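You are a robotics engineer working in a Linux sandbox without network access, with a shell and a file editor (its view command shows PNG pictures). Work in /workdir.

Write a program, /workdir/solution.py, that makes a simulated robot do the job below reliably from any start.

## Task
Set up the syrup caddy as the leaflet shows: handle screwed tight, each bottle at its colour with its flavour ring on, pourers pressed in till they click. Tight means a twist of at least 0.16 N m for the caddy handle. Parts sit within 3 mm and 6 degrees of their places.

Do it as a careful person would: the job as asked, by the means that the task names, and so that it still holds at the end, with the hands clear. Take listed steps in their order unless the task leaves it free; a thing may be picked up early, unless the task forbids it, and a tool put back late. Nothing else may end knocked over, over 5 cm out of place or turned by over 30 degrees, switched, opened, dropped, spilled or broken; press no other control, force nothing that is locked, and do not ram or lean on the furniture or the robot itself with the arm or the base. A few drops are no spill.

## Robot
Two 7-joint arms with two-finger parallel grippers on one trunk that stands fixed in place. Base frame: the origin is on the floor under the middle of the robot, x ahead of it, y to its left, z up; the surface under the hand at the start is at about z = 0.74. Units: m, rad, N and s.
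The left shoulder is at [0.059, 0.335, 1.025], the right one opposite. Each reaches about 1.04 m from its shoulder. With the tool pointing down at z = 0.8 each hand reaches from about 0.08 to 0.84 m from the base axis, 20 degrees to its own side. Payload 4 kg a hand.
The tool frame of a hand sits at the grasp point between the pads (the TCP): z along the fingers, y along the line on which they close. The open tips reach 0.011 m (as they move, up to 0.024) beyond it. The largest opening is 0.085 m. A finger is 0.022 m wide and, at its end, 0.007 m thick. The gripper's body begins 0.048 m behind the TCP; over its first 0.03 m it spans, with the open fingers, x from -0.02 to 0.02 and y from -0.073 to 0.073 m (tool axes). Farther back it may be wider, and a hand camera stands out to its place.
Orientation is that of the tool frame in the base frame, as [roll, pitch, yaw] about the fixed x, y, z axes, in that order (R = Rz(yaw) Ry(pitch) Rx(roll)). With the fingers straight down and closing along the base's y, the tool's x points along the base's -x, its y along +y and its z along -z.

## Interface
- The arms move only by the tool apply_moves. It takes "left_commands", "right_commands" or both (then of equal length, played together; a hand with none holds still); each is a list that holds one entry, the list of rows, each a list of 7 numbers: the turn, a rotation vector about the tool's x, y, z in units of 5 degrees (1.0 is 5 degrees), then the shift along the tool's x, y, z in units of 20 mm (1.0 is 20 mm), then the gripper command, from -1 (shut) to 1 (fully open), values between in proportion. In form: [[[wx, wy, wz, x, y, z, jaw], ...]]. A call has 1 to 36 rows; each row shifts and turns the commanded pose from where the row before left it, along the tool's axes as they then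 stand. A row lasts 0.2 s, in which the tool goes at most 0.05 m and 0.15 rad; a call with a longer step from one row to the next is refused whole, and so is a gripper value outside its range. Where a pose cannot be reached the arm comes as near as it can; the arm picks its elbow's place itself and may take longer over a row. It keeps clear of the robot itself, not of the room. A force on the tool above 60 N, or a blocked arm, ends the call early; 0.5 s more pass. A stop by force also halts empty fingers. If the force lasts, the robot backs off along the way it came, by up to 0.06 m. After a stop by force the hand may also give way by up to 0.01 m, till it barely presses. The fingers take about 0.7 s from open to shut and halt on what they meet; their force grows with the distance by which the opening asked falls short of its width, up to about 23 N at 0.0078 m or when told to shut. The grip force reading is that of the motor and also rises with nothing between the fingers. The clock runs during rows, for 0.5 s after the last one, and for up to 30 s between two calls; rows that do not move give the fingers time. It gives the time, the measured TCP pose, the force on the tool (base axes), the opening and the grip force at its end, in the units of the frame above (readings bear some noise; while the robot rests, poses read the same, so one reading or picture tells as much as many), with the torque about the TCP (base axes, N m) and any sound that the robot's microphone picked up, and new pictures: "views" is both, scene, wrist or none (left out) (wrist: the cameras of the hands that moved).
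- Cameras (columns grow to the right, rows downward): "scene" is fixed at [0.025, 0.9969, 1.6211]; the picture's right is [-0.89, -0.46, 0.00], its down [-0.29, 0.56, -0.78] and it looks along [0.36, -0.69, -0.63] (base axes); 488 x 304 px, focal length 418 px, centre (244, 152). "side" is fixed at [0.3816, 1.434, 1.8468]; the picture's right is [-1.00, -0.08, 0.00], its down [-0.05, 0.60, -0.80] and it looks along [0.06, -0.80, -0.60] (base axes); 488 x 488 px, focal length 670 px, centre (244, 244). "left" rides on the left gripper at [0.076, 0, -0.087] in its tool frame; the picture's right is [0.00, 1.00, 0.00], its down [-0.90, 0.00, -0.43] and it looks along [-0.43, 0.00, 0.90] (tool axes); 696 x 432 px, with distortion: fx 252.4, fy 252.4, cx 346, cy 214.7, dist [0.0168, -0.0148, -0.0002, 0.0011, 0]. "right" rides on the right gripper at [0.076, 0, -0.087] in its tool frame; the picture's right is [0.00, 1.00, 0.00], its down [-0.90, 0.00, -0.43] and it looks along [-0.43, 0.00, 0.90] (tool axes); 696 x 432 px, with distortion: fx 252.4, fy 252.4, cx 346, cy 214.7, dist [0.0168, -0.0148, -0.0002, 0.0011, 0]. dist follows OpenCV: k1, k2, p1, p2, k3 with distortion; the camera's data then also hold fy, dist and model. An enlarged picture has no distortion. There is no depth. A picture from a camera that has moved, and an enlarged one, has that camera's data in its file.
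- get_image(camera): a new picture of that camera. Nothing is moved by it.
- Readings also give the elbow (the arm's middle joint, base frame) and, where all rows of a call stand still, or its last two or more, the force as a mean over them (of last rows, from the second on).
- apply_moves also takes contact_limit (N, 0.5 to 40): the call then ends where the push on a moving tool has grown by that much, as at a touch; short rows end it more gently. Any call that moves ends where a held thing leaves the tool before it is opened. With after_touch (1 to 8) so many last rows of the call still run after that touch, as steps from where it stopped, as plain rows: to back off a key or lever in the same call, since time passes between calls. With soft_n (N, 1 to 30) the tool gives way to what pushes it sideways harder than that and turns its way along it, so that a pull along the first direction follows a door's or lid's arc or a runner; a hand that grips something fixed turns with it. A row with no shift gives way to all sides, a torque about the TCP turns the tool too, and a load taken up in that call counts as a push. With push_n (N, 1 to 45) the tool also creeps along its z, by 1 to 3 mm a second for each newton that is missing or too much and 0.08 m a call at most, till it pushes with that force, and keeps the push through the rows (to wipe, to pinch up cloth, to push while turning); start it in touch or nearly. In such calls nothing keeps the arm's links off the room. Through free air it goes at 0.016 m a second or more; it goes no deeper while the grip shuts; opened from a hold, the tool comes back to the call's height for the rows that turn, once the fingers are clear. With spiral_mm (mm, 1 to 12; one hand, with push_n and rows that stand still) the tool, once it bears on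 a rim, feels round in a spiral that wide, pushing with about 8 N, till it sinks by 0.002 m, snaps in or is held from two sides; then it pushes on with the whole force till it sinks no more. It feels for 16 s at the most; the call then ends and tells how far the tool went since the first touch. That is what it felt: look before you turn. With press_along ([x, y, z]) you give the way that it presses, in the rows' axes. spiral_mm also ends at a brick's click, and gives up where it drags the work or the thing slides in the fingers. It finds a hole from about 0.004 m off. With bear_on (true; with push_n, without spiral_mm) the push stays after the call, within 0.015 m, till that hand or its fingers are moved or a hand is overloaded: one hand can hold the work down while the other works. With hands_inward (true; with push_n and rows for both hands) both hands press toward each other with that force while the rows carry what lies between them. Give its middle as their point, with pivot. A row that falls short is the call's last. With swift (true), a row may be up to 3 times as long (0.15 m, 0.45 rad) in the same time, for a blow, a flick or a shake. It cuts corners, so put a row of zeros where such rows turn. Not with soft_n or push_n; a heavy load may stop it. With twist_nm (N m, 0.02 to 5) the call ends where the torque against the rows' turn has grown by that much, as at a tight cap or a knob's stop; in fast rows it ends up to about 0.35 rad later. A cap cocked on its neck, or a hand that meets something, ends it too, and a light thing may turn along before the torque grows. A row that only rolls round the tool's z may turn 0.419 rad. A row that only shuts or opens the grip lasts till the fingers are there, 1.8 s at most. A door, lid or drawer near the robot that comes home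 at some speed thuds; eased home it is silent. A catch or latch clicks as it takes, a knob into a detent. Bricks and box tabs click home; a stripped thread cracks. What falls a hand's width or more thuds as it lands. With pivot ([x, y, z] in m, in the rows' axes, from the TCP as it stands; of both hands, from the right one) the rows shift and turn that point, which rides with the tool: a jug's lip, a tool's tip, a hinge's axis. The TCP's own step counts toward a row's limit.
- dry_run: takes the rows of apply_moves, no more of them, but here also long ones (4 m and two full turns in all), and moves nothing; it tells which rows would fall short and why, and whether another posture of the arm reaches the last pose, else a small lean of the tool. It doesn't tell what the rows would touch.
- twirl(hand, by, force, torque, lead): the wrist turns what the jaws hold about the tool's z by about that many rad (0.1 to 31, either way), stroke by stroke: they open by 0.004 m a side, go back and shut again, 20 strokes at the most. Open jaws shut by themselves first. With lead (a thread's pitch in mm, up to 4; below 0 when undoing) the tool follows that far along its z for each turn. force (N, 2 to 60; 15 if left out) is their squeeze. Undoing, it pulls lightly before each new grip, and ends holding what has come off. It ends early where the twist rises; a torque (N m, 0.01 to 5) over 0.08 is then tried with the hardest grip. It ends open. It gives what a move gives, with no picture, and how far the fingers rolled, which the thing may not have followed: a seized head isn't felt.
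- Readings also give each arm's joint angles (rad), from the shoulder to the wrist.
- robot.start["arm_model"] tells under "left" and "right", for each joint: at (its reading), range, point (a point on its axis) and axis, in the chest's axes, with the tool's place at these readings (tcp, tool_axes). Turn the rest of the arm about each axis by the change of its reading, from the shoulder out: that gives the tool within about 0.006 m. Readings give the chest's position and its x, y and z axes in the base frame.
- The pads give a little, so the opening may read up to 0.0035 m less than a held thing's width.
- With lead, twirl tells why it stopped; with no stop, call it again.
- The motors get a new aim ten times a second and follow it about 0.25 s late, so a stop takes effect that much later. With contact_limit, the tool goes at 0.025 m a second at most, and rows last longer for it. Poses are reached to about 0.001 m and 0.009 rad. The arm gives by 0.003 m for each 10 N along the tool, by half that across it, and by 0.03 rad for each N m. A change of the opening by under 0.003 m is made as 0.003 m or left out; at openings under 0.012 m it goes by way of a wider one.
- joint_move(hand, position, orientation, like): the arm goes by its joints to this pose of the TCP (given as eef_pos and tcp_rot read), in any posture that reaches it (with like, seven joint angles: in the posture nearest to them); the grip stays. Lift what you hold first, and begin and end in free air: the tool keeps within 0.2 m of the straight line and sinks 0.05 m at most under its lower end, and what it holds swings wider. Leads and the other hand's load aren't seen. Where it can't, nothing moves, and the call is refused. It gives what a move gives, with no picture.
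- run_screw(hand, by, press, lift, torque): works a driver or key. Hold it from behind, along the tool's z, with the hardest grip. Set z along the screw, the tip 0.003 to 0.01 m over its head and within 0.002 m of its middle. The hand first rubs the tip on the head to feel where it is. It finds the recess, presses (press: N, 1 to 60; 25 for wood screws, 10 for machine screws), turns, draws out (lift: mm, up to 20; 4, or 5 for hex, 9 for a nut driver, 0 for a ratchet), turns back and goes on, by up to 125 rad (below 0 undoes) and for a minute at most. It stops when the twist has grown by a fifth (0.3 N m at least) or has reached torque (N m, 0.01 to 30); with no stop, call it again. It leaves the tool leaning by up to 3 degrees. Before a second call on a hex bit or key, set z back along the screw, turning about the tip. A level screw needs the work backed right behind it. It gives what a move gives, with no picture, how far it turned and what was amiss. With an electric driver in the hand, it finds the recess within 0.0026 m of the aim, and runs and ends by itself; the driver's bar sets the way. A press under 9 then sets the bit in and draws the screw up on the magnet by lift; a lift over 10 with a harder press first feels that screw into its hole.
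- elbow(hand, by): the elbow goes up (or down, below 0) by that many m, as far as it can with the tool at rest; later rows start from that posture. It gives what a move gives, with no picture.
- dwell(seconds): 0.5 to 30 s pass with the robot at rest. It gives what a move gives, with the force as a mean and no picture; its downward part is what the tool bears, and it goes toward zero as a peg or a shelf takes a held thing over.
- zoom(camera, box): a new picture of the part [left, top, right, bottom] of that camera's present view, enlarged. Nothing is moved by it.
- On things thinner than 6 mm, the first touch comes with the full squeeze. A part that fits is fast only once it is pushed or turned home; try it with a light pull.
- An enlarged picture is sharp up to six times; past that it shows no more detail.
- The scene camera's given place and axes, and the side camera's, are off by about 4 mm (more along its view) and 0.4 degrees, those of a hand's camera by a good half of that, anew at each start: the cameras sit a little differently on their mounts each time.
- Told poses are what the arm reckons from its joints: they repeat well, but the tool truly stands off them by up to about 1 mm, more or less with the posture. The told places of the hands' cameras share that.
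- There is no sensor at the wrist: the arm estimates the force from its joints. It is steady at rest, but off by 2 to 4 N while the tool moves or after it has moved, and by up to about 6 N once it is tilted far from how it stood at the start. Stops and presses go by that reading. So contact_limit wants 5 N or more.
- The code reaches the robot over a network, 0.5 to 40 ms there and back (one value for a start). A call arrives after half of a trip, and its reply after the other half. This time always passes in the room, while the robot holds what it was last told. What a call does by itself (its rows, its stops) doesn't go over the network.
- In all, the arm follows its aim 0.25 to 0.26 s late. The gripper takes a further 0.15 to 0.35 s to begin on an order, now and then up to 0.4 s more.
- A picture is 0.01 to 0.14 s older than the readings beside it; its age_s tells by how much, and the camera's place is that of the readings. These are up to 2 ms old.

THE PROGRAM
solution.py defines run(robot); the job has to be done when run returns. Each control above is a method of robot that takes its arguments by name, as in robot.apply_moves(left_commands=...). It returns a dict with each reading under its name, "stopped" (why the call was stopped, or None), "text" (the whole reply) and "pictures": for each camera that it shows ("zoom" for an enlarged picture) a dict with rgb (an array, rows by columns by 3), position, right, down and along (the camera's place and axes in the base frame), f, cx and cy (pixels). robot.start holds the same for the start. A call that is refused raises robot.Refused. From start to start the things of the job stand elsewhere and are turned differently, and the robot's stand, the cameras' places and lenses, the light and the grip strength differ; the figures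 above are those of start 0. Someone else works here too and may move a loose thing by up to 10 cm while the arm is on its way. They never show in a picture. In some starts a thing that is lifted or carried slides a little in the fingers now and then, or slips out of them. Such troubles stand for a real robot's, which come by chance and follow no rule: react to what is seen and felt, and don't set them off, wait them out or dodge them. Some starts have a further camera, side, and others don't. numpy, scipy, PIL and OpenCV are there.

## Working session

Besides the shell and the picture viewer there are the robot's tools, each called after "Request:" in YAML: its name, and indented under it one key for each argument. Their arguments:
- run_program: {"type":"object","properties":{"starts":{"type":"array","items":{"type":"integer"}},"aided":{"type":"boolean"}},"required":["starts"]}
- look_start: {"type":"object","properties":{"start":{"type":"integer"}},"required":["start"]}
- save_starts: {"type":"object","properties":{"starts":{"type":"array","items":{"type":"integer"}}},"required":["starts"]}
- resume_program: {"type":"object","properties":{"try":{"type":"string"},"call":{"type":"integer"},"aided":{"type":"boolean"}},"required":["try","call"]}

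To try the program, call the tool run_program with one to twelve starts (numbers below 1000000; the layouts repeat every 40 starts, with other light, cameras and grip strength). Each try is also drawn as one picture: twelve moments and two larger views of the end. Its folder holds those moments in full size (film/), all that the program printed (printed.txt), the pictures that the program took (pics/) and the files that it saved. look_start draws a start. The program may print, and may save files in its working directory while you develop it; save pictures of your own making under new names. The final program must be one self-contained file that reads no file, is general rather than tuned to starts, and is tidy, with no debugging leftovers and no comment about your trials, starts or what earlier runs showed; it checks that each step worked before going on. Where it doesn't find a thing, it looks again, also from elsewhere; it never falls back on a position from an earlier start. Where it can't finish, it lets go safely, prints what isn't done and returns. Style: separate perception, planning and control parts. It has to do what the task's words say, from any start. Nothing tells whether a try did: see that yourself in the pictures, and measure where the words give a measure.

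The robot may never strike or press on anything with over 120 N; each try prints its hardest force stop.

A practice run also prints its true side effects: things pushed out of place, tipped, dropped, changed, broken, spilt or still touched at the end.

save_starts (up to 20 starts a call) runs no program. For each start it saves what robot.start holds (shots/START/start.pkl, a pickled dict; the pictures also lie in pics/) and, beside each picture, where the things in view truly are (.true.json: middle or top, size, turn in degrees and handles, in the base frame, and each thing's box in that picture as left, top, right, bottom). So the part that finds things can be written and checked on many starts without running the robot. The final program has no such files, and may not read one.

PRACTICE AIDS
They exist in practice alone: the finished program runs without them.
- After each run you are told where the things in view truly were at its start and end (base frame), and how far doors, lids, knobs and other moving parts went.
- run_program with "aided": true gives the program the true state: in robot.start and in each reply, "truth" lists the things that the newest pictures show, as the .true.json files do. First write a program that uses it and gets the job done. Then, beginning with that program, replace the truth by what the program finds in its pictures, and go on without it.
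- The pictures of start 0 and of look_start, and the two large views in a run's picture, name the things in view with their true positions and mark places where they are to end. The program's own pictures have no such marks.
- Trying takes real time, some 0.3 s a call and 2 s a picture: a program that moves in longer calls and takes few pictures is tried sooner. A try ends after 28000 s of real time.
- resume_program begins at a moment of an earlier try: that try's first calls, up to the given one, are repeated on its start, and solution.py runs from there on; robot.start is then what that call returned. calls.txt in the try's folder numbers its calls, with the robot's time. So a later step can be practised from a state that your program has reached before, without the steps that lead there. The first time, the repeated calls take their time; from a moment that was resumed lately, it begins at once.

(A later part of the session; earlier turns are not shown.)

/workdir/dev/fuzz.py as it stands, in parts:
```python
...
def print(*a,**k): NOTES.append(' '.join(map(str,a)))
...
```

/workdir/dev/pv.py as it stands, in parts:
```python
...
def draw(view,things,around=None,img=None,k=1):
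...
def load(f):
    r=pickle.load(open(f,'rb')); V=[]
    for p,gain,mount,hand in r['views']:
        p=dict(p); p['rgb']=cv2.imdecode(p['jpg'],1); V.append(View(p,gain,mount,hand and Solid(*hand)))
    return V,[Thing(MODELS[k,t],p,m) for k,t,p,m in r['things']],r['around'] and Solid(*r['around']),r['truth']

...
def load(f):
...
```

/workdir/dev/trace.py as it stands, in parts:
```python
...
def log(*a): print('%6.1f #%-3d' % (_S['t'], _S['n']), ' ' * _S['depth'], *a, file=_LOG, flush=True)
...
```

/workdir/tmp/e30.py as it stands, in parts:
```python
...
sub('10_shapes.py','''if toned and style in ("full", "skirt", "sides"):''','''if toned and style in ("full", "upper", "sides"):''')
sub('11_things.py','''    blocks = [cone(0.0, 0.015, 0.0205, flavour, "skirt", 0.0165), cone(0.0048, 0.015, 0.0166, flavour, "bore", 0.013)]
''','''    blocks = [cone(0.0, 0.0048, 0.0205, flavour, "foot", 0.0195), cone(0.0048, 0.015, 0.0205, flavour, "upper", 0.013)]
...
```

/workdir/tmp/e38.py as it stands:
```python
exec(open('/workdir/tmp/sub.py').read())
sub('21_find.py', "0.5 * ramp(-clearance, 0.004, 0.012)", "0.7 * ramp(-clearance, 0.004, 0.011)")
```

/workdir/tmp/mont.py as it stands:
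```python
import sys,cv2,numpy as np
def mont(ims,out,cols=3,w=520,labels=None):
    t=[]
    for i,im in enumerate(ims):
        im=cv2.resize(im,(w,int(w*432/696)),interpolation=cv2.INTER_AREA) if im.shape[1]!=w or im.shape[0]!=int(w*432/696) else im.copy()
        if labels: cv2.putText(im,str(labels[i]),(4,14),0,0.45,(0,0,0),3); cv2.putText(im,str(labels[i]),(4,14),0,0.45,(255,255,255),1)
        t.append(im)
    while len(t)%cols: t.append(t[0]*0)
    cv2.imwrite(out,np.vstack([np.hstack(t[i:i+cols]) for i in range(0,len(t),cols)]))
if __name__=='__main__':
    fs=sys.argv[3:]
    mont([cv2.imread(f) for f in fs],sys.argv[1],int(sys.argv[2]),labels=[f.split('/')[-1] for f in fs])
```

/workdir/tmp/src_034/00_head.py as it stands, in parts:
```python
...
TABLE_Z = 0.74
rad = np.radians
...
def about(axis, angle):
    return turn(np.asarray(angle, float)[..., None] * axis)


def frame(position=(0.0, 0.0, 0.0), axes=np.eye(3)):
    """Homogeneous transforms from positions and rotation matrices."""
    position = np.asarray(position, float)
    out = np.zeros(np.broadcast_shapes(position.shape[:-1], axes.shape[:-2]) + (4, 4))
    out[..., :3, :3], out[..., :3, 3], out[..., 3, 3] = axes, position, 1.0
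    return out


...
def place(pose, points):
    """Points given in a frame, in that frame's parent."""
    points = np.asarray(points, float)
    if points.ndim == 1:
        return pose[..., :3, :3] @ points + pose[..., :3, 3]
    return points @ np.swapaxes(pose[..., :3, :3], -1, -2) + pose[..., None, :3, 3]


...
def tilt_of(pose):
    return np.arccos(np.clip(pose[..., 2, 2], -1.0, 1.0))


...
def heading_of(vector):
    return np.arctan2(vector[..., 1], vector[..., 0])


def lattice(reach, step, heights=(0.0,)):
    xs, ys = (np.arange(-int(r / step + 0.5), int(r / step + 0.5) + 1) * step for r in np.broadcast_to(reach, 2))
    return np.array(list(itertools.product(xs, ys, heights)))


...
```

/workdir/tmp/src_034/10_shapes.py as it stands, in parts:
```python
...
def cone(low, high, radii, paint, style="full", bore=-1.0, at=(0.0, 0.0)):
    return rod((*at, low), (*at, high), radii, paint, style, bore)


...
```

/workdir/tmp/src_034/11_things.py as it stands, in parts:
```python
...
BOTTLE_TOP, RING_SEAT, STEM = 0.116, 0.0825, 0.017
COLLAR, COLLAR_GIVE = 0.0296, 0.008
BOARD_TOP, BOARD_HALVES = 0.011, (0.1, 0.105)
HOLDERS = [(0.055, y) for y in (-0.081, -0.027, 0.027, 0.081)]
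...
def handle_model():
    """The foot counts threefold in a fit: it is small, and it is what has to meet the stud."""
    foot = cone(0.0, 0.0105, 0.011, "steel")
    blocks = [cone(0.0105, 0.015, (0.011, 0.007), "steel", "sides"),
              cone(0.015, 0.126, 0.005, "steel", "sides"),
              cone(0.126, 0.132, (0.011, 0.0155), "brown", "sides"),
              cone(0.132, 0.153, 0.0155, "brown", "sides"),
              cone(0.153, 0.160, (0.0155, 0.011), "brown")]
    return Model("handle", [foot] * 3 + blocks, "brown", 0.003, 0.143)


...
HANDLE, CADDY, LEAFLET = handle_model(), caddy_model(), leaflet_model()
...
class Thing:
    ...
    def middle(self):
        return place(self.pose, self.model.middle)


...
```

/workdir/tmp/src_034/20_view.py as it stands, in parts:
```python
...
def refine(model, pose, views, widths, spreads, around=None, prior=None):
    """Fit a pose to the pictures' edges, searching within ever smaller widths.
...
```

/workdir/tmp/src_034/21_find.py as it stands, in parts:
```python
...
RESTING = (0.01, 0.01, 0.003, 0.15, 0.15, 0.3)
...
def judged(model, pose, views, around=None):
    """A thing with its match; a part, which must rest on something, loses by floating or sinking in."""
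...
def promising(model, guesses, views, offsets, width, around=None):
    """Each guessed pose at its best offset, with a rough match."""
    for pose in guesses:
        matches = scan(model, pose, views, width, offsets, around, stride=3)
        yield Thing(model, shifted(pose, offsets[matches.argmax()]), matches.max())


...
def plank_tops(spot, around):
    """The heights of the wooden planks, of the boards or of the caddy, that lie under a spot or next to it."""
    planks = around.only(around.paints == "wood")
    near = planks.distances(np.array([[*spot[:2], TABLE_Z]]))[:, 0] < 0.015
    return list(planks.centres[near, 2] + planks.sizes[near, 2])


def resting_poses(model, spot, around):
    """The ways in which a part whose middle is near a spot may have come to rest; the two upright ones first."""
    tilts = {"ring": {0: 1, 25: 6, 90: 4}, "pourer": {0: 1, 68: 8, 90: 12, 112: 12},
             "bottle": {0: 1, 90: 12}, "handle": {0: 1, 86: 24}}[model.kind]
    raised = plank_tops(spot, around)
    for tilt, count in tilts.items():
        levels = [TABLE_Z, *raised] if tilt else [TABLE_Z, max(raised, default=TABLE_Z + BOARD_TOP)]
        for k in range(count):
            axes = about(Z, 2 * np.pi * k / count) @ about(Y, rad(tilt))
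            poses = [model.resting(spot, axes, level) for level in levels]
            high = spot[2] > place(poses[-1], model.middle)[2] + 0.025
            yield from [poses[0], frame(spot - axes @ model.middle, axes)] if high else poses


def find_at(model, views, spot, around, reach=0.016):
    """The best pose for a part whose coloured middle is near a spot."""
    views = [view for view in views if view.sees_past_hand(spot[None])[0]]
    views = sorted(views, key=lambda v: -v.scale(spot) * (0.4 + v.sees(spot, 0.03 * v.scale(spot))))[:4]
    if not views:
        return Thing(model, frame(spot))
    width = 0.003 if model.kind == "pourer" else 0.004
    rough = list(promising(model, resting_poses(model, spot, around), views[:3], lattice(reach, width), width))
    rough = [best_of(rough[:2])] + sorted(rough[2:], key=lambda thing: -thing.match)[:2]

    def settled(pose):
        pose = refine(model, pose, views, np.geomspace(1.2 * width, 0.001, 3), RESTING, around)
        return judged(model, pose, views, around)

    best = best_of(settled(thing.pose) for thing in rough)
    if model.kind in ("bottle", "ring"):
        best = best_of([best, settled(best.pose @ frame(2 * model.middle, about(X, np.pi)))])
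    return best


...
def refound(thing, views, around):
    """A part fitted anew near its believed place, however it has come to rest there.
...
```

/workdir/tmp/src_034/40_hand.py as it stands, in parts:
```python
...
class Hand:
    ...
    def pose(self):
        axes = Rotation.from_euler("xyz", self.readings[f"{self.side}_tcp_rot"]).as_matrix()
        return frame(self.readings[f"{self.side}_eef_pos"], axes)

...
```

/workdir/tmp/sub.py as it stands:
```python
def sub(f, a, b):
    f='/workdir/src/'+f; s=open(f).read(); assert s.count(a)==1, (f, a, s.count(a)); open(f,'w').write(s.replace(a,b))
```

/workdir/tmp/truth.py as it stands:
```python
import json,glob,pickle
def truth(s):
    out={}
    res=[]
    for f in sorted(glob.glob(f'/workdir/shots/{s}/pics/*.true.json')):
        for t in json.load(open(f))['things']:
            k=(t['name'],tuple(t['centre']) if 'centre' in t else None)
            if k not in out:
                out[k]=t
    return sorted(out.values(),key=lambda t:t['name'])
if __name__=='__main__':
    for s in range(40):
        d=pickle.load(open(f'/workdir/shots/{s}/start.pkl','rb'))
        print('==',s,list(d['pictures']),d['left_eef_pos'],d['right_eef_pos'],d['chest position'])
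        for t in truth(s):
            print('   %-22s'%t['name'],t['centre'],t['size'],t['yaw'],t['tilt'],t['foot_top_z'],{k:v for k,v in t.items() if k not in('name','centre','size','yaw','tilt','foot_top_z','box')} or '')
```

```bash
cd /workdir; cat src/20_view.py
```

```text
# ======================================================================================
# Perception
# ======================================================================================

TABLE_COLOUR = np.array([0.855, 0.69, 0.463])
FULL_SCALE = 220


def white_balance(rgb):
    """Channel gains that give the table top, which fills most of the picture, its own colour.

    The hue is read where the red channel is not clipped.
    """
    pixels = rgb[::3, ::3].reshape(-1, 3) / 255 + 0.01
    warm = pixels[(pixels[:, 0] > 1.3 * pixels[:, 2]) & (pixels[:, 0] < 1.5 * pixels[:, 1])]
    if len(warm) < 500:
        return np.ones(3)
    lit = warm[warm[:, 1] > 0.7 * np.percentile(warm[:, 1], 80)]
    unclipped = lit[lit[:, 0] < 0.98]
    hue = np.median(unclipped if len(unclipped) > 300 else lit, axis=0)
    return TABLE_COLOUR / hue * hue[1] / np.median(lit[:, 1])


def tone_map(colour, tone):
    """For each pixel, from 0 to 1, how surely it has the named paint."""
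    if tone == "label":
        return np.max([tone_map(colour, flavour) for flavour in FLAVOURS], axis=0)
    r, g, b = np.moveaxis(np.log(colour + 0.03), -1, 0)
    top = colour.max(-1)
    if tone == "cherry":
        return ramp(r - np.maximum(g, b) - 0.6 * np.maximum(g - b, 0), 0.4, 0.62)
    if tone == "mint":
        return ramp(g - np.maximum(r, b), 0.06, 0.25)
    if tone == "grape":
        return ramp(np.minimum(r, b) - g, 0.06, 0.24) * ramp(b - r, -0.35, -0.1)
    if tone == "lemon":
        return ramp(g - b - 1.5 * np.abs(r - g), 0.28, 0.55)
    if tone == "black":
        in_glare = ramp(top, 0.55, 0.4) * ramp(np.ptp([r, g, b], axis=0), 0.5, 0.35)
        return np.maximum(ramp(top, 0.38, 0.26) * ramp(np.ptp(colour, axis=-1), 0.10, 0.05), 0.4 * in_glare)
    if tone == "wood":
        return ramp(colour[..., 1], 0.47, 0.38) * ramp(r - b, 0.1, 0.25) * ramp(r - g, 0.8, 0.6)
    if tone == "brown":
        return np.maximum(ramp(r - g, 0.33, 0.45), 0.25 * ramp(r - g, 0.25, 0.31)) * ramp(g - b, 0.1, 0.25)
    return ramp(colour.min(-1), 0.5, 0.62) * ramp(r - b, 0.38, 0.25)


class View:
    """One picture as a pinhole view with balanced colours."""

    def __init__(self, picture, gain, mount=np.eye(4), hand=None):
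        rgb, self.focal = picture["rgb"], picture["f"]
        self.centre = np.array([picture["cx"], picture["cy"]]) - 0.5
        if "dist" in picture:
            matrix = np.array([[self.focal, 0, self.centre[0]], [0, self.focal, self.centre[1]], [0, 0, 1]])
            rgb = cv2.undistort(rgb, matrix, np.array(picture["dist"]))
        self.colour = np.clip(rgb * (gain * FULL_SCALE / 255) + 0.5, 0, 255).astype(np.uint8)
        self.size = np.array(rgb.shape[1::-1])
        self.pose = frame(picture["position"], np.array([picture[k] for k in ("right", "down", "along")]).T) @ mount
        self.eye, self.hand = self.pose[:3, 3], hand
        self._tone, self._layers, self._free = None, {}, None

    def widened(self, tool, width, squeezed):
        """The view in which a soft part that the fingers squeeze has its own width again."""
        view, across = copy.copy(self), np.outer(tool[:3, 1], tool[:3, 1])
        view.pose = frame(self.eye, (np.eye(3) + (squeezed / width - 1) * across) @ self.pose[:3, :3])
        view.hand = Solid.union(gripper_blocks(width)).at(tool)
        return view

    def project(self, points):
        local = (points - self.eye) @ self.pose[:3, :3]
        return self.centre + self.focal * local[..., :2] / np.maximum(local[..., 2:], 1e-3)

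    def sees(self, points, border=3):
        pixels = self.project(points)
        return ((pixels > border) & (pixels < self.size - 1 - border)).all(-1)

    def sees_past_hand(self, points):
        """Like sees, for many points that all lie beyond the fingers."""
        if self._free is None:
            pixels = np.stack(np.meshgrid(*(np.arange(0, n + 8, 8) for n in self.size)), -1)
            rays = unit(np.dstack([(pixels - self.centre) / self.focal, np.ones(pixels.shape[:2])]))
            reach = self.hand.first_hits(self.eye, rays.reshape(-1, 3) @ self.pose[:3, :3].T)[0]
            self._free = cv2.erode(np.isinf(reach).reshape(pixels.shape[:2]).astype(np.uint8), np.ones((3, 3)))
        column, row = np.clip(self.project(points) / 8 + 0.5, 0, self.size // 8).astype(int).T
        return self.sees(points) & (self._free[row, column] > 0)

    def scale(self, point):
        """Pixels per metre at a point."""
        return self.focal / max((point - self.eye) @ self.pose[:3, 2], 0.02)

    def sample(self, tone, blur, pixels):
        """Red, green, blue and tone at the pixels, after blurring by about so many pixels."""
        level = int(np.clip(round(np.log2(blur)), -1, 5))
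        if tone != self._tone:
            tones = tone_map(cv2.GaussianBlur(self.colour, (0, 0), 0.7) * np.float32(1 / FULL_SCALE), tone)
            self._tone, self._layers = tone, {None: np.dstack([self.colour, (tones * FULL_SCALE).astype(np.uint8)])}
        if level not in self._layers:
            self._layers[level] = cv2.GaussianBlur(self._layers[None], (0, 0), 2.0**level)
        grid = np.ascontiguousarray(pixels.reshape(-1, pixels.shape[-2], 2), np.float32)
        values = cv2.remap(self._layers[level], grid, None, cv2.INTER_LINEAR, borderMode=cv2.BORDER_REPLICATE)
        return values.reshape(pixels.shape[:-1] + (4,)) * np.float32(1 / FULL_SCALE)


class Probes:
    """The visible outline points of a model in one view, and what should show at each."""

    def __init__(self, model, pose, view, around=None, stride=1):
        points, ways, blocks, roles = (a[::stride] for a in model.outline(place(inverse(pose), view.eye)))
        self.model, self.view = model, view
        world = place(pose, points)
        across = np.cross(ways @ pose[:3, :3].T, unit(world - view.eye))
        length, across = np.where(roles == FILL, 1.0, np.linalg.norm(across, axis=1)), unit(across)
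        own = model.solid.only(model.solid.paints != "glass").at(pose)
        reach, paints = Solid.union([own] + self._nearby(place(pose, model.middle), around)).first_hits(
            view.eye, unit(np.r_[world - 3e-4 * across, world + 3e-4 * across] - view.eye))
        reach, paints = reach.reshape(2, -1), paints.reshape(2, -1)
        seen = (reach.max(0) > np.linalg.norm(world - view.eye, axis=1) - 0.001) & view.sees(world)
        toned, glass = paints == model.tone, model.solid.paints[blocks] == "glass"
        seen &= toned.all(0) | (roles != FILL)
        sign = (toned[0] * 1.0 - toned[1]) * (roles == EDGE) * ~glass
        faint = glass | (paints[0] == paints[1])
        weight = length * np.where((sign != 0) | (roles != EDGE), 1.0, np.where(faint, 0.25, 0.6))
        self.points, self.ways, self.roles = points[seen], ways[seen], roles[seen]
        self.sign, self.weight = sign[seen], weight[seen]

    def _nearby(self, middle, around):
        solids = [s for s in (around, self.view.hand) if s is not None]
        ray = unit(middle - self.view.eye)
        return [s.only((np.linalg.norm(np.cross(s.centres - middle, ray), axis=1) < s.bounds + self.model.radius)
                       & (s.paints != "room")) for s in solids]

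    def normals(self, pose):
        """World points, their pixels and the outline's normals in the picture."""
        world = place(pose, self.points)
        pixels = self.view.project(world)
        way = unit(self.view.project(world + 1e-4 * self.ways @ pose[:3, :3].T) - pixels)
        return world, pixels, np.c_[way[:, 1], -way[:, 0]]

    def responses(self, pixels, normals, width, sharp=False):
        """From 0 to 1, how well the picture agrees with each probe at the given pixels."""
        before, on, after = (self.view.sample(self.model.tone, width / 2, pixels + k * width * normals)
                             for k in (-1, 0, 1))
        step = before - after
        contrast = np.sqrt((step[..., :3] ** 2).sum(-1))
        contrast = contrast / (contrast + (0.3 if sharp else 0.15))
        toned = self.sign * step[..., 3]
        if sharp:
            toned = contrast * ramp(toned, -0.3, 0.15)
        ridge = np.maximum((on - (before + after) / 2)[..., :3].mean(-1), 0)
        edge = np.where(self.sign != 0, toned, contrast)
        return np.choose(self.roles, [edge, ridge / (ridge + 0.08), on[..., 3] * (not sharp)])

    def crisp_edges(self, pixels, normals, reach):
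        """From 0 to 1, whether a crisp edge runs the right way at each whole pixel across each probe."""
        across, along = np.arange(-reach - 3, reach + 4)[:, None, None, None], np.array([-1.5, 0.0, 1.5])[:, None, None]
        grid = pixels + across * normals + along * np.c_[normals[:, 1], -normals[:, 0]]
        patch = np.sqrt(self.view.sample(self.model.tone, 1, grid)[..., :3])
        step = np.linalg.norm((patch[2:] - patch[:-2]).mean(1), axis=-1)
        skew = np.linalg.norm(patch[3:-3, 2] - patch[3:-3, 0], axis=-1) / 1.5
        peak = step[2:-2] - np.minimum(step[:-4], step[4:])
        return ramp(peak, 0.008, 0.025) * ramp(skew / (step[2:-2] + 1e-6), 0.45, 0.2)

    def tally(self, pose, play):
        """Edges found and expected, paint found and expected; the view may be off by the play in m."""
        world, pixels, normals = self.normals(pose)
        scale, fill = self.view.scale(world.mean(0)), self.roles == FILL
        slack, shifts = int(max(1, round(0.0004 * scale))), lattice(play * scale, max(1.0, play * scale / 3))[:, :2]
        steps = np.round(shifts @ normals.T).astype(int)
        reach = slack + np.abs(steps).max()
        crisp = cv2.dilate(self.crisp_edges(pixels, normals, reach), np.ones((2 * slack + 1, 1)))
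        weight, painted = self.weight * ~fill, fill | (self.sign != 0)
        found = np.take_along_axis(crisp, steps + reach, 0) @ weight
        inside = pixels + shifts[found.argmax()] - (self.sign * max(1.5, 0.001 * scale))[:, None] * normals
        return found.max(), weight.sum(), self.view.sample(self.model.tone, 1, inside)[:, 3] @ painted, painted.sum()


def agreement(model, pose, views, around=None):
    """From 0 to 1: the share of a model's edges that the pictures show, if they also show its paint."""
    totals = np.array([0.0, 4.0, 4.0, 10.0])
    for view in views:
        probes = Probes(model, pose, view, around)
        if len(probes.points):
            totals += probes.tally(pose, 0.001 * (len(views) > 1))
    return totals[0] / totals[1] * ramp(totals[2] / totals[3], 0.0, 0.3)


def facing(views, model, pose):
    """The views that show a good part of a thing."""
    return [view for view in views if view.sees(place(pose, model.skin)).mean() > 0.35]


def scan(model, pose, views, width, offsets=np.zeros((1, 3)), around=None, stride=1):
    """The match, from 0 to 1, of a model at a pose shifted by each of the offsets."""
    total, count = np.zeros(len(offsets)), 1e-9
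    for view in views:
        probes = Probes(model, pose, view, around, stride)
        if len(probes.points):
            world, _, normals = probes.normals(pose)
            pixels = view.project(world + offsets[:, None])
            span = max(1.3, width * view.scale(world.mean(0)))
            total += probes.responses(pixels, normals, span) @ probes.weight
            count += probes.weight.sum()
    return total / (count + 8.0 / stride)


def refine(model, pose, views, widths, spreads, around=None, prior=None):
    """Fit a pose to the pictures' edges, searching within ever smaller widths.

    The six spreads (m, rad; along the base axes, or a 6 x 6 covariance) say how far the pose
    may be from the prior one.  Each view may be a little off as a whole.
    """
    prior = pose if prior is None else prior
    stiffness = np.linalg.inv(spreads if np.ndim(spreads) == 2 else np.diag(np.square(spreads)))
    slack = np.zeros((len(views), 2))
    for width in widths:
        all_probes = [Probes(model, pose, view, around) for view in views]
        for _ in range(2):
            pivot = place(pose, model.middle)
            away = np.r_[pivot - place(prior, model.middle), turn_vector(pose[:3, :3] @ prior[:3, :3].T)]
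            rows = [_edge_rows(p, pose, pivot, width, shift) for p, shift in zip(all_probes, slack)]
            step, slack = _solve_edges(rows, views, pivot, stiffness, away, slack)
            spin = turn(step[3:])
            pose = frame(pivot + step[:3] - spin @ pivot, spin) @ pose
    return pose


def _edge_rows(probes, pose, pivot, width, shift):
    """For each probe: how its pixel follows the pose, how far off the edge is, and its trust."""
    view = probes.view
    if len(probes.points) < 5:
        return np.zeros((0, 8)), np.zeros(0), np.zeros(0), 1.0
    world, pixels, normals = probes.normals(pose)
    reach = max(2.0, width * view.scale(pivot))
    steps = np.linspace(-reach, reach, 15)
    line = pixels + shift + steps[:, None, None] * normals
    response = probes.responses(line, normals, max(1.2, reach / 3.5), sharp=True)
    best = np.clip((response * (1 - 0.35 * (steps / reach)[:, None] ** 2)).argmax(0), 1, 13)
    low, peak, high = (response[best + k, np.arange(len(best))] for k in (-1, 0, 1))
    fraction = np.clip((high - low) / np.maximum(2 * (2 * peak - low - high), 1e-6), -0.7, 0.7)
    miss = steps[best] + fraction * (steps[1] - steps[0])
    moves = np.stack([((view.project(world + 1e-4 * axis) - pixels) * normals).sum(1) / 1e-4 for axis in np.eye(3)], 1)
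    trust = probes.weight * ramp(peak, 0.06, 0.4) * (peak + 0.02 > np.maximum(low, high))
    return np.c_[moves, np.cross(world - pivot, moves), normals], miss, trust, max(0.7, reach / 4)


def _solve_edges(rows, views, pivot, stiffness, away, slack):
    """A robust least-squares step for the pose and for each view's own shift."""
    size = 6 + slack.size
    base, pull, blocks = np.zeros((size, size)), np.zeros(size), []
    base[:6, :6], pull[:6] = stiffness, -stiffness @ away
    for i, (view, (jacobian, miss, trust, noise)) in enumerate(zip(views, rows)):
        own = slice(6 + 2 * i, 8 + 2 * i)
        give = (0.002 * view.focal if len(views) > 1 else 0.01) ** -2
        base[own, own], pull[own] = give * np.eye(2), -give * slack[i]
        wide = np.zeros((len(miss), size))
        wide[:, :6], wide[:, own] = jacobian[:, :6], jacobian[:, 6:]
        blocks.append(np.c_[wide / noise, miss / noise, trust])
    table = np.concatenate(blocks)
    jacobian, miss, trust, step = table[:, :-2], table[:, -2], table[:, -1], np.zeros(size)
    for softness in (3.0, 1.5, 1.0, 1.0):
        weight = 0.25 * trust / (1 + ((miss - jacobian @ step) / softness) ** 2) ** 2
        step = np.linalg.solve(base + (jacobian.T * weight) @ jacobian, pull + (jacobian.T * weight) @ miss)
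    return step[:6], slack + step[6:].reshape(-1, 2)
```

```bash
cd /workdir; export OMP_NUM_THREADS=1 OPENBLAS_NUM_THREADS=1
cat > tmp/e1.py <<'EOF'
exec(open('/workdir/tmp/sub.py').read())
sub('21_find.py','''def resting_poses(model, spot, around):
    """The ways in which a part whose middle is near a spot may have come to rest; the two upright ones first."""
    tilts = {"ring": {0: 1, 25: 6, 90: 4}, "pourer": {0: 1, 68: 8, 90: 12, 112: 12},
             "bottle": {0: 1, 90: 12}, "handle": {0: 1, 86: 24}}[model.kind]
''','''def fallen_handle_poses(spot, around):
    """The handle on its side with its head at a spot; either of its ends may lie on a plank."""
    length = HANDLE.middle[2]
    for heading in about(Z, rad(np.arange(0, 360, 5))):
        levels = ([TABLE_Z, *plank_tops(end, around)] for end in (spot, spot - length * heading[:, 0]))
        for under_head, under_foot in itertools.product(*levels):
            axes = heading @ about(Y, rad(88) + (under_foot - under_head) / length)
            yield frame(np.r_[spot[:2], under_head + HANDLE_HEAD / 2] - axes @ HANDLE.middle, axes)


def resting_poses(model, spot, around):
    """The ways in which a part whose middle is near a spot may have come to rest; the two upright ones first."""
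    tilts = {"ring": {0: 1, 25: 6, 90: 4}, "pourer": {0: 1, 68: 8, 90: 12, 112: 12},
             "bottle": {0: 1, 90: 12}, "handle": {0: 1}}[model.kind]
''')
sub('21_find.py','''            yield from [poses[0], frame(spot - axes @ model.middle, axes)] if high else poses
''','''            yield from [poses[0], frame(spot - axes @ model.middle, axes)] if high else poses
    if model is HANDLE:
        yield from fallen_handle_poses(spot, around)
''')
sub('11_things.py','COLLAR, COLLAR_GIVE = 0.0296, 0.008\n','COLLAR, COLLAR_GIVE, HANDLE_HEAD = 0.0296, 0.008, 0.031\n')
sub('11_things.py','''    foot = cone(0.0, 0.0105, 0.011, "steel")
''','''    foot, head = cone(0.0, 0.0105, 0.011, "steel"), HANDLE_HEAD / 2
''')
sub('11_things.py','''              cone(0.126, 0.132, (0.011, 0.0155), "brown", "sides"),
              cone(0.132, 0.153, 0.0155, "brown", "sides"),
              cone(0.153, 0.160, (0.0155, 0.011), "brown")]''','''              cone(0.126, 0.132, (0.011, head), "brown", "sides"),
              cone(0.132, 0.153, head, "brown", "sides"),
              cone(0.153, 0.160, (head, 0.011), "brown")]''')
EOF
python3 tmp/e1.py
cat > tmp/t74.py <<'EOF'
exec(open('/workdir/dev/pv.py').read())
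import re
for f in sorted(glob.glob('/workdir/runs/0[23]*_start*/log.txt')):
    run=f.split('/')[3]
    if run[:3]<'027': continue
    L=open(f).read()
    if not re.search(r'MOVED caddy handle.*tilt (8|9|10)\d',L): continue
    for g in sorted(glob.glob(f'/workdir/runs/{run}/fits/*_refound.pkl')):
        r=pickle.load(open(g,'rb'))
        if r['things'][0][0]!='handle': continue
        V,T,A,tr=load(g)
        tt=[t for t in tr if t['name']=='caddy handle']
        if not tt or tt[0]['tilt']<30: continue
        t=time.time(); r=refound(T[0],V,A)
        e=lambda th:((place(th.pose,0.08*Z)-tt[0]['centre'])*1e3).round()
        print(run,g[-15:-12],'t%d'%tt[0]['tilt'],'old %.2f'%T[1].match,e(T[1]),'new %.2f'%r.match,e(r),'t%.0f'%np.degrees(tilt_of(r.pose)),'%.1fs'%(time.time()-t),flush=True)
EOF
python3 tmp/t74.py
```

```text
034_start60 055 t92 old 0.25 [-2. -1. -4.] new 0.25 [-23.  -2.  -7.] t86 2.1s
034_start60 057 t92 old 0.23 [-1. -0. -4.] new 0.23 [-24.  -4.  -1.] t82 3.2s
034_start60 066 t92 old 0.17 [-157. -232.   -4.] new 0.12 [-169. -168.   62.] t3 2.0s
034_start60 070 t92 old 0.34 [45. 68. -1.] new 0.70 [ 1. -2. -3.] t90 0.6s
034_start60 072 t92 old 0.58 [ 2. -8. -6.] new 0.74 [ 1. -3. -2.] t90 1.0s
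034_start60 088 t92 old 0.64 [ 0. -2. -4.] new 0.66 [ 0. -2. -2.] t91 0.6s
034_start60 031 t94 old 0.49 [  5.   7. -12.] new 0.47 [  5.   7. -12.] t92 1.1s
034_start60 034 t94 old 0.38 [  5.   7. -12.] new 0.39 [  5.   7. -12.] t92 1.7s
034_start60 038 t94 old 0.22 [-205.  662.  -19.] new 0.19 [-201.  646.  -22.] t88 0.8s
034_start60 040 t94 old 0.18 [-200.  641.  -19.] new 0.19 [-205.  665.  -18.] t85 0.7s
034_start60 046 t94 old 0.44 [-24.  -7.   0.] new 0.25 [-34.  -6.   1.] t86 1.3s
034_start60 051 t94 old 0.46 [-32.  -9.   3.] new 0.43 [-24.  -7.   1.] t84 2.0s
034_start60 105 t92 old 0.46 [104.  73.  -4.] new 0.48 [ 3. -2. -7.] t87 0.6s
034_start60 061 t94 old 0.20 [-33.  -8.   3.] new 0.24 [-27.  -6.  -8.] t81 1.2s
034_start60 063 t94 old 0.26 [-30.  -7.  -1.] new 0.27 [-25. -10.  -9.] t82 2.0s
034_start60 071 t94 old 0.33 [  4.   4. -12.] new 0.47 [ 12.   5. -14.] t94 1.0s
034_start60 073 t94 old 0.35 [  3.   4. -11.] new 0.44 [  7.   2. -13.] t93 1.7s
034_start60 107 t92 old 0.57 [-1.  1. -5.] new 0.55 [ 1. -2. -4.] t88 0.9s
034_start60 105 t94 old 0.26 [-320.  657.  -18.] new 0.22 [-299.  676.  -17.] t91 0.8s
034_start60 107 t94 old 0.17 [-207.  598.  -17.] new 0.16 [-321.  657.  -18.] t86 0.7s
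034_start60 113 t94 old 0.38 [-32.  -7.   1.] new 0.28 [-39.  -2.   2.] t87 1.2s
034_start60 116 t94 old 0.39 [-34. -10.   3.] new 0.38 [-34. -10.   3.] t86 2.0s
034_start60 122 t94 old 0.32 [ 90.  73. -16.] new 0.46 [ 15.   1. -14.] t94 1.0s
034_start60 125 t94 old 0.27 [ 88.  75. -15.] new 0.37 [  3.  -3. -11.] t98 3.0s
034_start60 154 t94 old 0.44 [  3.   0. -11.] new 0.42 [  8.   8. -10.] t96 1.0s
034_start60 156 t94 old 0.43 [ 3. -0. -9.] new 0.43 [ 3. -0. -9.] t88 1.7s
034_start60 251 t100 old 0.26 [-23. -10.   9.] new 0.32 [ -3. -22.  -5.] t79 2.2s
034_start60 253 t100 old 0.23 [-25. -10.   8.] new 0.25 [-25. -11.  10.] t89 1.9s
034_start60 261 t100 old 0.31 [-33. -22.  13.] new 0.19 [-10.   3.  -3.] t81 2.3s
034_start60 263 t100 old 0.27 [-75. -21.  72.] new 0.27 [-74. -21.  72.] t2 2.0s
034_start60 275 t100 old 0.26 [ -2.  -7. -13.] new 0.36 [ 5.  0. -8.] t98 1.0s
034_start60 281 t100 old 0.29 [  1.  -3. -13.] new 0.56 [ 1. -2. -5.] t95 1.7s
034_start60 285 t100 old 0.15 [  7. -20. 121.] new 0.24 [  8.  19. -17.] t86 1.3s
034_start60 315 t100 old 0.18 [-163.  631.  -11.] new 0.25 [-159.  624.  -16.] t88 0.8s
034_start60 321 t100 old 0.27 [-2.  8. -8.] new 0.35 [  2.  -3. -16.] t87 1.0s
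034_start60 327 t100 old 0.10 [ -1.  -8. -14.] new 0.15 [-8.  7. -3.] t81 2.4s
034_start60 335 t100 old 0.23 [-20. -17.  10.] new 0.13 [ -3. -11.  -4.] t79 2.3s
034_start60 337 t100 old 0.22 [-20. -17.  10.] new 0.22 [-20. -17.  10.] t88 1.9s
034_start60 348 t100 old 0.29 [-1. -4. -8.] new 0.60 [ 1. -3. -4.] t94 1.0s
034_start60 352 t100 old 0.25 [-1. -4. -8.] new 0.58 [ 1. -3. -4.] t95 1.6s
034_start60 384 t100 old 0.23 [ -3.   4. -10.] new 0.72 [ 2.  2. -3.] t98 1.0s
034_start60 390 t100 old 0.34 [-21. -20.   6.] new 0.31 [ -4. -25.  -5.] t80 2.4s
034_start60 393 t100 old 0.34 [-34. -12.   6.] new 0.23 [-24. -20.   6.] t86 1.9s
034_start60 401 t100 old 0.27 [-17. -32.   6.] new 0.38 [ -1. -21.  -5.] t79 2.4s
034_start60 403 t100 old 0.23 [-17. -31.   6.] new 0.23 [-16. -31.   6.] t86 2.0s
034_start60 414 t100 old 0.21 [ -3.   5. -12.] new 0.50 [ 4.  4. -5.] t95 1.0s
034_start60 418 t100 old 0.25 [92. 81. -8.] new 0.64 [-1.  2. -3.] t97 1.6s
034_start60 163 t96 old 0.28 [-96.  20.  12.] new 0.15 [-19.  19.  -9.] t87 1.7s
034_start60 165 t96 old 0.27 [-97.  19.  11.] new 0.27 [-97.  19.  11.] t87 1.5s
034_start60 174 t96 old 0.25 [-2.  4. -5.] new 0.78 [ 1. -1.  0.] t96 0.6s
034_start60 177 t96 old 0.42 [75. 33. -9.] new 0.47 [-0. -3. -3.] t94 1.0s
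034_start60 207 t96 old 0.41 [78. 36. -8.] new 0.65 [-1. -0.  1.] t94 0.7s
034_start60 211 t96 old 0.39 [76. 37. -8.] new 0.59 [-0. -1.  0.] t95 1.1s
034_start60 216 t96 old 0.31 [-337.  726.   -6.] new 0.20 [-230.  697.  -10.] t88 0.9s
034_start60 218 t96 old 0.21 [-335.  726.   -6.] new 0.22 [-335.  726.   -6.] t85 0.7s
034_start60 223 t96 old 0.24 [-67.  78.  13.] new 0.20 [-70.  89.  -7.] t87 1.0s
034_start60 225 t96 old 0.23 [-67.  78.  13.] new 0.24 [-67.  78.  13.] t87 1.6s
034_start60 254 t96 old 0.31 [72. 33. -7.] new 0.64 [5. 1. 1.] t100 0.6s
034_start60 256 t96 old 0.31 [73. 33. -7.] new 0.73 [ 2. -0. -3.] t95 1.0s
034_start60 261 t96 old 0.25 [-60.  89.  -8.] new 0.21 [-62.  88.  -3.] t94 1.9s
034_start60 263 t96 old 0.23 [-61.  89.  -8.] new 0.22 [-61.  89.  -7.] t89 1.7s
034_start60 267 t96 old 0.34 [-139.   28.   14.] new 0.22 [-122.  -40.   78.] t2 1.1s
034_start60 269 t96 old 0.29 [-138.   28.   16.] new 0.30 [-139.   28.   15.] t86 1.6s
034_start60 906 t93 old 0.13 [-36. -17.  -6.] new 0.03 [-110.  -61.    1.] t78 2.4s
034_start60 915 t93 old 0.58 [ 2.  4. -5.] new 0.69 [-0.  1.  4.] t94 1.2s
034_start60 917 t93 old 0.57 [ 1.  4. -3.] new 0.57 [-2. -0.  1.] t92 1.6s
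034_start60 974 t94 old 0.26 [-42. -11.   0.] new 0.16 [-24.  -3.  -8.] t84 2.4s
034_start60 977 t94 old 0.28 [-40. -10.   1.] new 0.27 [-40. -10.   1.] t87 2.0s
034_start60 986 t94 old 0.15 [-21.   1. -18.] new 0.31 [-14.  -9. -13.] t80 2.3s
034_start60 995 t94 old 0.38 [  6.   3. -13.] new 0.39 [  6.   3. -12.] t91 1.0s
034_start60 999 t94 old 0.35 [52.  1. 54.] new 0.35 [  2.   4. -11.] t98 1.5s
```

```bash
cd /workdir; export OMP_NUM_THREADS=1 OPENBLAS_NUM_THREADS=1
cat > tmp/t75.py <<'EOF'
exec(open('/workdir/dev/pv.py').read())
rows=[]
for n in ('1031','1154','105'):
    V,T,A,tr=load(f'/workdir/runs/034_start60/fits/{n}_refound.pkl')
    r=refound(T[0],V,A)
    print(n,[ (t['centre'],t['tilt'],t['yaw']) for t in tr if t['name']=='caddy handle'], r.middle, r.pose[:3,3], plank_tops(r.middle,A), plank_tops(r.pose[:3,3],A))
    rows.append(np.hstack([cv2.resize(draw(v,[(r.model,r.pose)],A),(560,348)) for v in V[:2]]))
cv2.imwrite('/workdir/tmp/v.png',np.vstack(rows))
EOF
python3 tmp/t75.py
```

```text
1031 [([0.697, 0.014, 0.775], 94, -74.0)] [0.7625 0.038  0.7611] [ 0.625  -0.0008  0.766 ] [] [np.float64(0.7591333274569367)]
1154 [([0.697, 0.014, 0.775], 94, -74.0)] [0.7663 0.0334 0.7592] [0.6265 0.0068 0.7733] [] [np.float64(0.7597443322729867)]
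105 [([0.79, 0.317, 0.759], 92, 132.0)] [0.844  0.3517 0.7563] [0.7279 0.2686 0.7476] [] [np.float64(0.7505669296355012)]
```

View /workdir/tmp/v.png

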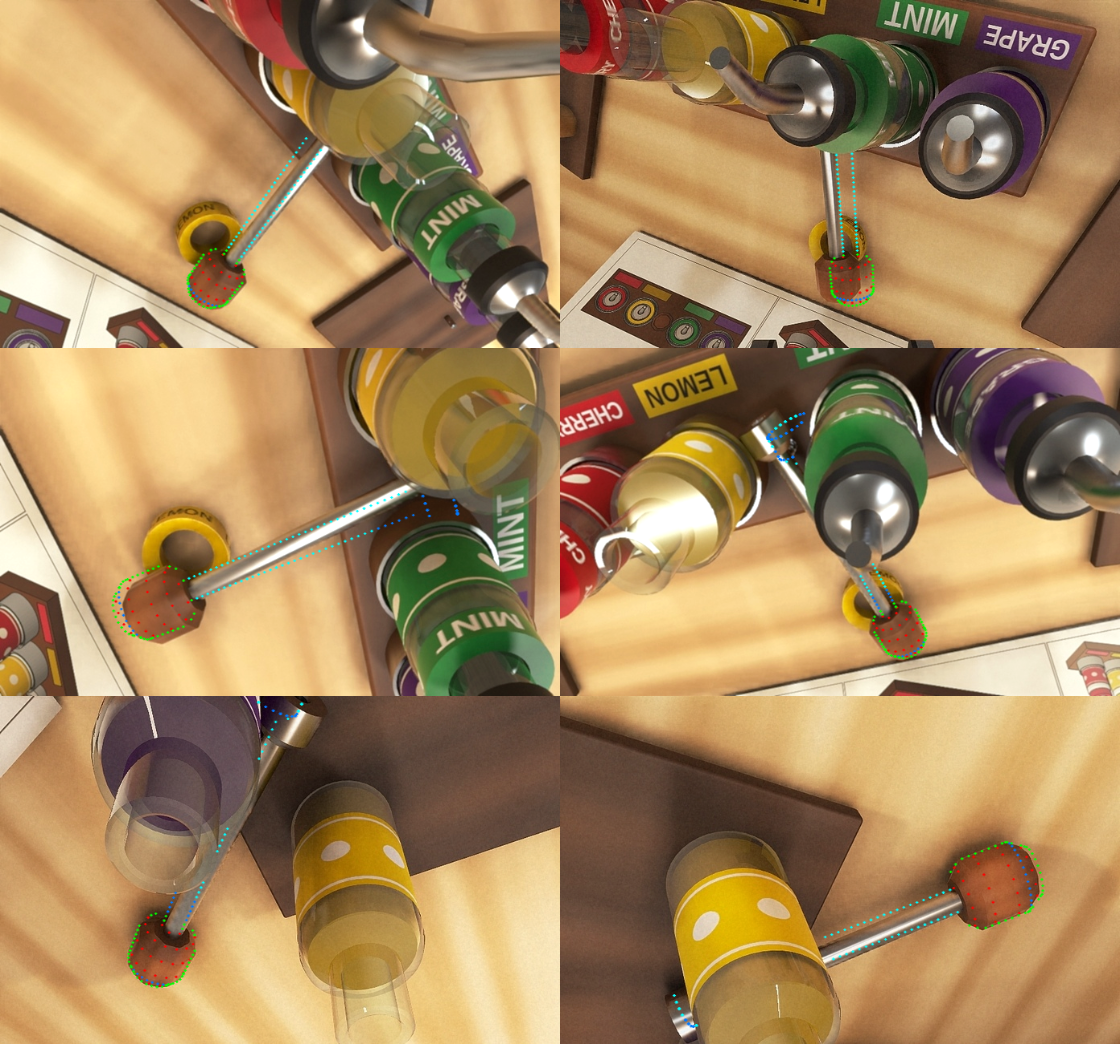

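```bash
cd /workdir; export OMP_NUM_THREADS=1 OPENBLAS_NUM_THREADS=1
cat > tmp/t75.py <<'EOF'
exec(open('/workdir/dev/pv.py').read())
for n in ('105','107','088','177','211','070'):
    V,T,A,tr=load(f'/workdir/runs/034_start60/fits/{n}_refound.pkl')
    r=refound(T[0],V,A)
    tt=[t for t in tr if t['name']=='caddy handle'][0]
    print(n,tt['tilt'],tt['yaw']-90,len(V))
    rough=sorted(promising(HANDLE,fallen_handle_poses(r.middle,A),V[:3],lattice(0.024,0.004),0.004),key=lambda t:-t.match)[:6]
    for th in rough:
        p=refine(HANDLE,th.pose,V,np.geomspace(0.0048,0.001,3),RESTING,A); j=judged(HANDLE,p,V,A)
        print('   %.3f t%.0f h%.0f -> %.2f t%.0f h%.0f'%(th.match,np.degrees(tilt_of(th.pose)),np.degrees(heading_of(th.pose[:3,2])),j.match,np.degrees(tilt_of(p)),np.degrees(heading_of(p[:3,2]))),((place(p,0.08*Z)-tt['centre'])*1e3).round())
EOF
python3 tmp/t75.py
```

```text
105 92 42.0 2
   0.600 t88 h55 -> 0.35 t87 h49 [ 14. -14.  -7.]
   0.592 t88 h65 -> 0.30 t87 h61 [ 27. -21.  -8.]
   0.589 t88 h35 -> 0.53 t88 h35 [ 1. -2. -4.]
   0.587 t88 h40 -> 0.24 t84 h38 [ 4. -4. -9.]
   0.586 t88 h60 -> 0.22 t88 h55 [ 19. -17.  -6.]
   0.584 t88 h-125 -> 0.24 t90 h-127 [91. 87. -2.]
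107 92 42.0 3
   0.629 t92 h35 -> 0.73 t94 h34 [ 0. -1.  2.]
   0.616 t88 h35 -> 0.56 t89 h34 [ 0. -1. -3.]
   0.612 t88 h55 -> 0.15 t88 h47 [ 12. -12.  -5.]
   0.610 t88 h50 -> 0.26 t87 h46 [ 11. -11.  -6.]
   0.603 t88 h30 -> 0.56 t87 h32 [-1.  1. -6.]
   0.602 t88 h40 -> 0.40 t85 h36 [ 3. -3. -9.]
088 92 18.0 2
   0.619 t92 h10 -> 0.66 t91 h10 [ 0. -2. -2.]
   0.595 t88 h10 -> 0.63 t88 h10 [ 0. -2. -5.]
   0.578 t92 h15 -> 0.18 t93 h15 [ 2. -8.  1.]
   0.575 t92 h5 -> 0.52 t94 h6 [-0.  3.  2.]
   0.568 t88 h5 -> 0.50 t87 h5 [-0.  4. -6.]
   0.567 t88 h70 -> 0.10 t90 h67 [ 41. -50.  -3.]
177 96 -20.0 3
   0.606 t95 h-25 -> 0.46 t94 h-25 [-0. -3. -3.]
   0.594 t88 h-25 -> 0.32 t89 h-23 [-1. -4. -8.]
   0.586 t95 h-30 -> 0.42 t95 h-30 [ 3.  2. -1.]
   0.573 t88 h-105 -> 0.43 t87 h-105 [ 76.  32. -10.]
   0.564 t88 h-30 -> 0.28 t88 h-29 [ 1.  2. -9.]
   0.558 t88 h-95 -> 0.40 t87 h-96 [ 67.  35. -11.]
211 96 -20.0 3
   0.595 t96 h-25 -> 0.60 t95 h-26 [-2. -1.  0.]
   0.587 t88 h-105 -> 0.38 t87 h-106 [78. 35. -9.]
   0.577 t96 h-30 -> 0.63 t94 h-29 [-0.  2. -0.]
   0.567 t88 h-40 -> 0.17 t87 h-39 [ 7. 12. -9.]
   0.567 t88 h-35 -> 0.26 t87 h-34 [ 3.  8. -9.]
   0.561 t88 h-30 -> 0.31 t88 h-28 [ 3.  3. -9.]
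070 92 16.0 2
   0.562 t92 h10 -> 0.75 t90 h8 [ 1. -3. -2.]
   0.559 t92 h5 -> 0.76 t93 h7 [ 1. -1.  1.]
   0.556 t88 h10 -> 0.63 t86 h10 [ 1. -5. -7.]
   0.538 t92 h0 -> 0.66 t93 h2 [1. 4. 1.]
   0.535 t88 h-60 -> 0.20 t85 h-62 [ 37.  65. -10.]
   0.533 t88 h5 -> 0.65 t88 h5 [ 0.  1. -4.]
```

```bash
cd /workdir; export OMP_NUM_THREADS=1 OPENBLAS_NUM_THREADS=1
cat > tmp/e2.py <<'EOF'
exec(open('/workdir/tmp/sub.py').read())
sub('21_find.py','''    width = 0.003 if model.kind == "pourer" else 0.004
''','''    width, finalists = {"pourer": (0.003, 2), "handle": (0.004, 8)}.get(model.kind, (0.004, 2))
''')
sub('21_find.py','key=lambda thing: -thing.match)[:2]\n','key=lambda thing: -thing.match)[:finalists]\n')
EOF
python3 tmp/e2.py; python3 tmp/t74.py | awk '{print}' | cut -c13- | awk '$4>0.33 || $0 ~ /new 0\.[3-9]/'
```

```text
055 t92 old 0.25 [-2. -1. -4.] new 0.30 [-7. -1.  1.] t84 3.3s
070 t92 old 0.34 [45. 68. -1.] new 0.70 [ 1. -2. -3.] t90 1.0s
072 t92 old 0.58 [ 2. -8. -6.] new 0.74 [ 1. -3. -2.] t90 1.6s
088 t92 old 0.64 [ 0. -2. -4.] new 0.66 [ 0. -2. -2.] t91 0.8s
031 t94 old 0.49 [  5.   7. -12.] new 0.47 [  5.   7. -12.] t92 2.1s
034 t94 old 0.38 [  5.   7. -12.] new 0.39 [  5.   7. -12.] t92 3.0s
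046 t94 old 0.44 [-24.  -7.   0.] new 0.25 [-34.  -6.   1.] t86 2.2s
051 t94 old 0.46 [-32.  -9.   3.] new 0.43 [-24.  -7.   1.] t84 3.5s
105 t92 old 0.46 [104.  73.  -4.] new 0.48 [106.  71.  -4.] t88 0.8s
063 t94 old 0.26 [-30.  -7.  -1.] new 0.31 [-23.  -5.  -9.] t80 10.6s
071 t94 old 0.33 [  4.   4. -12.] new 0.47 [ 12.   5. -14.] t94 2.1s
073 t94 old 0.35 [  3.   4. -11.] new 0.44 [  7.   2. -13.] t93 3.5s
107 t92 old 0.57 [-1.  1. -5.] new 0.74 [ 0. -1.  2.] t94 1.7s
113 t94 old 0.38 [-32.  -7.   1.] new 0.32 [-34. -15. -12.] t79 4.3s
116 t94 old 0.39 [-34. -10.   3.] new 0.38 [-34. -10.   3.] t86 3.9s
122 t94 old 0.32 [ 90.  73. -16.] new 0.46 [ 15.   1. -14.] t94 2.0s
125 t94 old 0.27 [ 88.  75. -15.] new 0.37 [  1.   1. -11.] t97 6.1s
154 t94 old 0.44 [  3.   0. -11.] new 0.42 [  8.   8. -10.] t96 2.1s
156 t94 old 0.43 [ 3. -0. -9.] new 0.43 [ 10.   6. -10.] t96 3.8s
251 t100 old 0.26 [-23. -10.   9.] new 0.32 [ -3. -22.  -5.] t79 4.5s
261 t100 old 0.31 [-33. -22.  13.] new 0.32 [ -5. -25.  -4.] t80 4.4s
275 t100 old 0.26 [ -2.  -7. -13.] new 0.36 [ 5.  0. -8.] t98 2.1s
281 t100 old 0.29 [  1.  -3. -13.] new 0.56 [ 1. -2. -5.] t95 3.5s
321 t100 old 0.27 [-2.  8. -8.] new 0.60 [ 5.  3. -5.] t98 2.2s
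348 t100 old 0.29 [-1. -4. -8.] new 0.60 [ 1. -3. -4.] t94 2.1s
352 t100 old 0.25 [-1. -4. -8.] new 0.58 [ 1. -3. -4.] t95 3.3s
384 t100 old 0.23 [ -3.   4. -10.] new 0.72 [ 2.  2. -3.] t98 1.9s
390 t100 old 0.34 [-21. -20.   6.] new 0.31 [ -4. -25.  -5.] t80 4.8s
393 t100 old 0.34 [-34. -12.   6.] new 0.23 [-24. -20.   6.] t86 3.7s
401 t100 old 0.27 [-17. -32.   6.] new 0.38 [ -1. -21.  -5.] t79 4.4s
414 t100 old 0.21 [ -3.   5. -12.] new 0.52 [  5. -10.  -7.] t95 2.1s
418 t100 old 0.25 [92. 81. -8.] new 0.64 [-1.  2. -3.] t97 3.6s
174 t96 old 0.25 [-2.  4. -5.] new 0.78 [ 1. -1.  0.] t96 1.0s
177 t96 old 0.42 [75. 33. -9.] new 0.47 [-0. -3. -3.] t94 1.9s
207 t96 old 0.41 [78. 36. -8.] new 0.65 [-1. -0.  1.] t94 1.3s
211 t96 old 0.39 [76. 37. -8.] new 0.59 [-0. -1.  0.] t95 1.8s
223 t96 old 0.24 [-67.  78.  13.] new 0.34 [-73.  75.  13.] t91 2.6s
254 t96 old 0.31 [72. 33. -7.] new 0.81 [ 2.  0. -4.] t96 1.0s
256 t96 old 0.31 [73. 33. -7.] new 0.73 [ 2. -0. -3.] t95 1.8s
261 t96 old 0.25 [-60.  89.  -8.] new 0.31 [-63.  89. -11.] t88 2.6s
267 t96 old 0.34 [-139.   28.   14.] new 0.33 [-134.   17.    9.] t89 3.3s
269 t96 old 0.29 [-138.   28.   16.] new 0.30 [-139.   28.   15.] t86 2.5s
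915 t93 old 0.58 [ 2.  4. -5.] new 0.69 [-0.  1.  4.] t94 2.5s
917 t93 old 0.57 [ 1.  4. -3.] new 0.57 [-2. -0.  1.] t92 3.3s
986 t94 old 0.15 [-21.   1. -18.] new 0.31 [-14.  -9. -13.] t80 4.5s
995 t94 old 0.38 [  6.   3. -13.] new 0.51 [  7.   5. -11.] t93 2.2s
999 t94 old 0.35 [52.  1. 54.] new 0.35 [  2.   2. -13.] t96 3.2s
```

```bash
cd /workdir; export OMP_NUM_THREADS=1 OPENBLAS_NUM_THREADS=1
cat > tmp/t76.py <<'EOF'
import glob,re,collections,numpy as np
fin=[];dr=[]
for f in sorted(glob.glob('/workdir/runs/0[23]*_start*/log.txt')):
    run=f.split('/')[3]
    if run[:3]<'027': continue
    L=open(f).read().split('\n')
    last={}; rev={}; inrev=False; cad=0
    for l in L:
        if '> _review' in l: inrev=True
        if '> _advance' in l: inrev=False
        m=re.search(r'followed caddy/lab m\S+ \[.*?\] t\d+ h(\S+)',l)
        if m: cad=float(m[1])
        m=re.search(r'(_close_look pourer \d|followed) pourer/bla m(\S+) \[(.*?)\] t(\d+) h(\S+) ERR\[.*?\] t(\d+) y(\S+)',l)
        if not m: continue
        p=np.array(m[3].split(),float)
        if p[2]<0.88: continue
        key=round(p[1]/0.02)
        key=min(list(last) or [key],key=lambda k:abs(k-key)) if any(abs(k-key)<=1 for k in last) else key
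        w=lambda a:(a+180)%360-180
        if m[1].startswith('_close'): last[key]=(w(float(m[5])-cad),w(float(m[7])-cad))
        elif inrev: rev[key]=(w(float(m[5])-cad),w(float(m[7])-cad))
    for k in rev:
        if k in last:
            fin.append(rev[k][1]); dr.append(rev[k][1]-last[k][1])
            if abs(rev[k][1])>=4 or abs(dr[-1])>=2: print(run,k,'verified (fit,true)',last[k],'review',rev[k])
print(len(fin),sorted(collections.Counter(fin).items()),sorted(collections.Counter(dr).items()))
EOF
python3 tmp/t76.py
```

```text
032_start47 10 verified (fit,true) (2.0, 0.0) review (-1.0, -2.0)
034_start158 -5 verified (fit,true) (0.0, 0.0) review (4.0, 4.0)
034_start54 -5 verified (fit,true) (-1.0, -1.0) review (3.0, 3.0)
272 [(-3.0, 4), (-2.0, 28), (-1.0, 73), (0.0, 100), (1.0, 50), (2.0, 13), (3.0, 3), (4.0, 1)] [(-2.0, 1), (-1.0, 10), (0.0, 233), (1.0, 26), (4.0, 2)]
```

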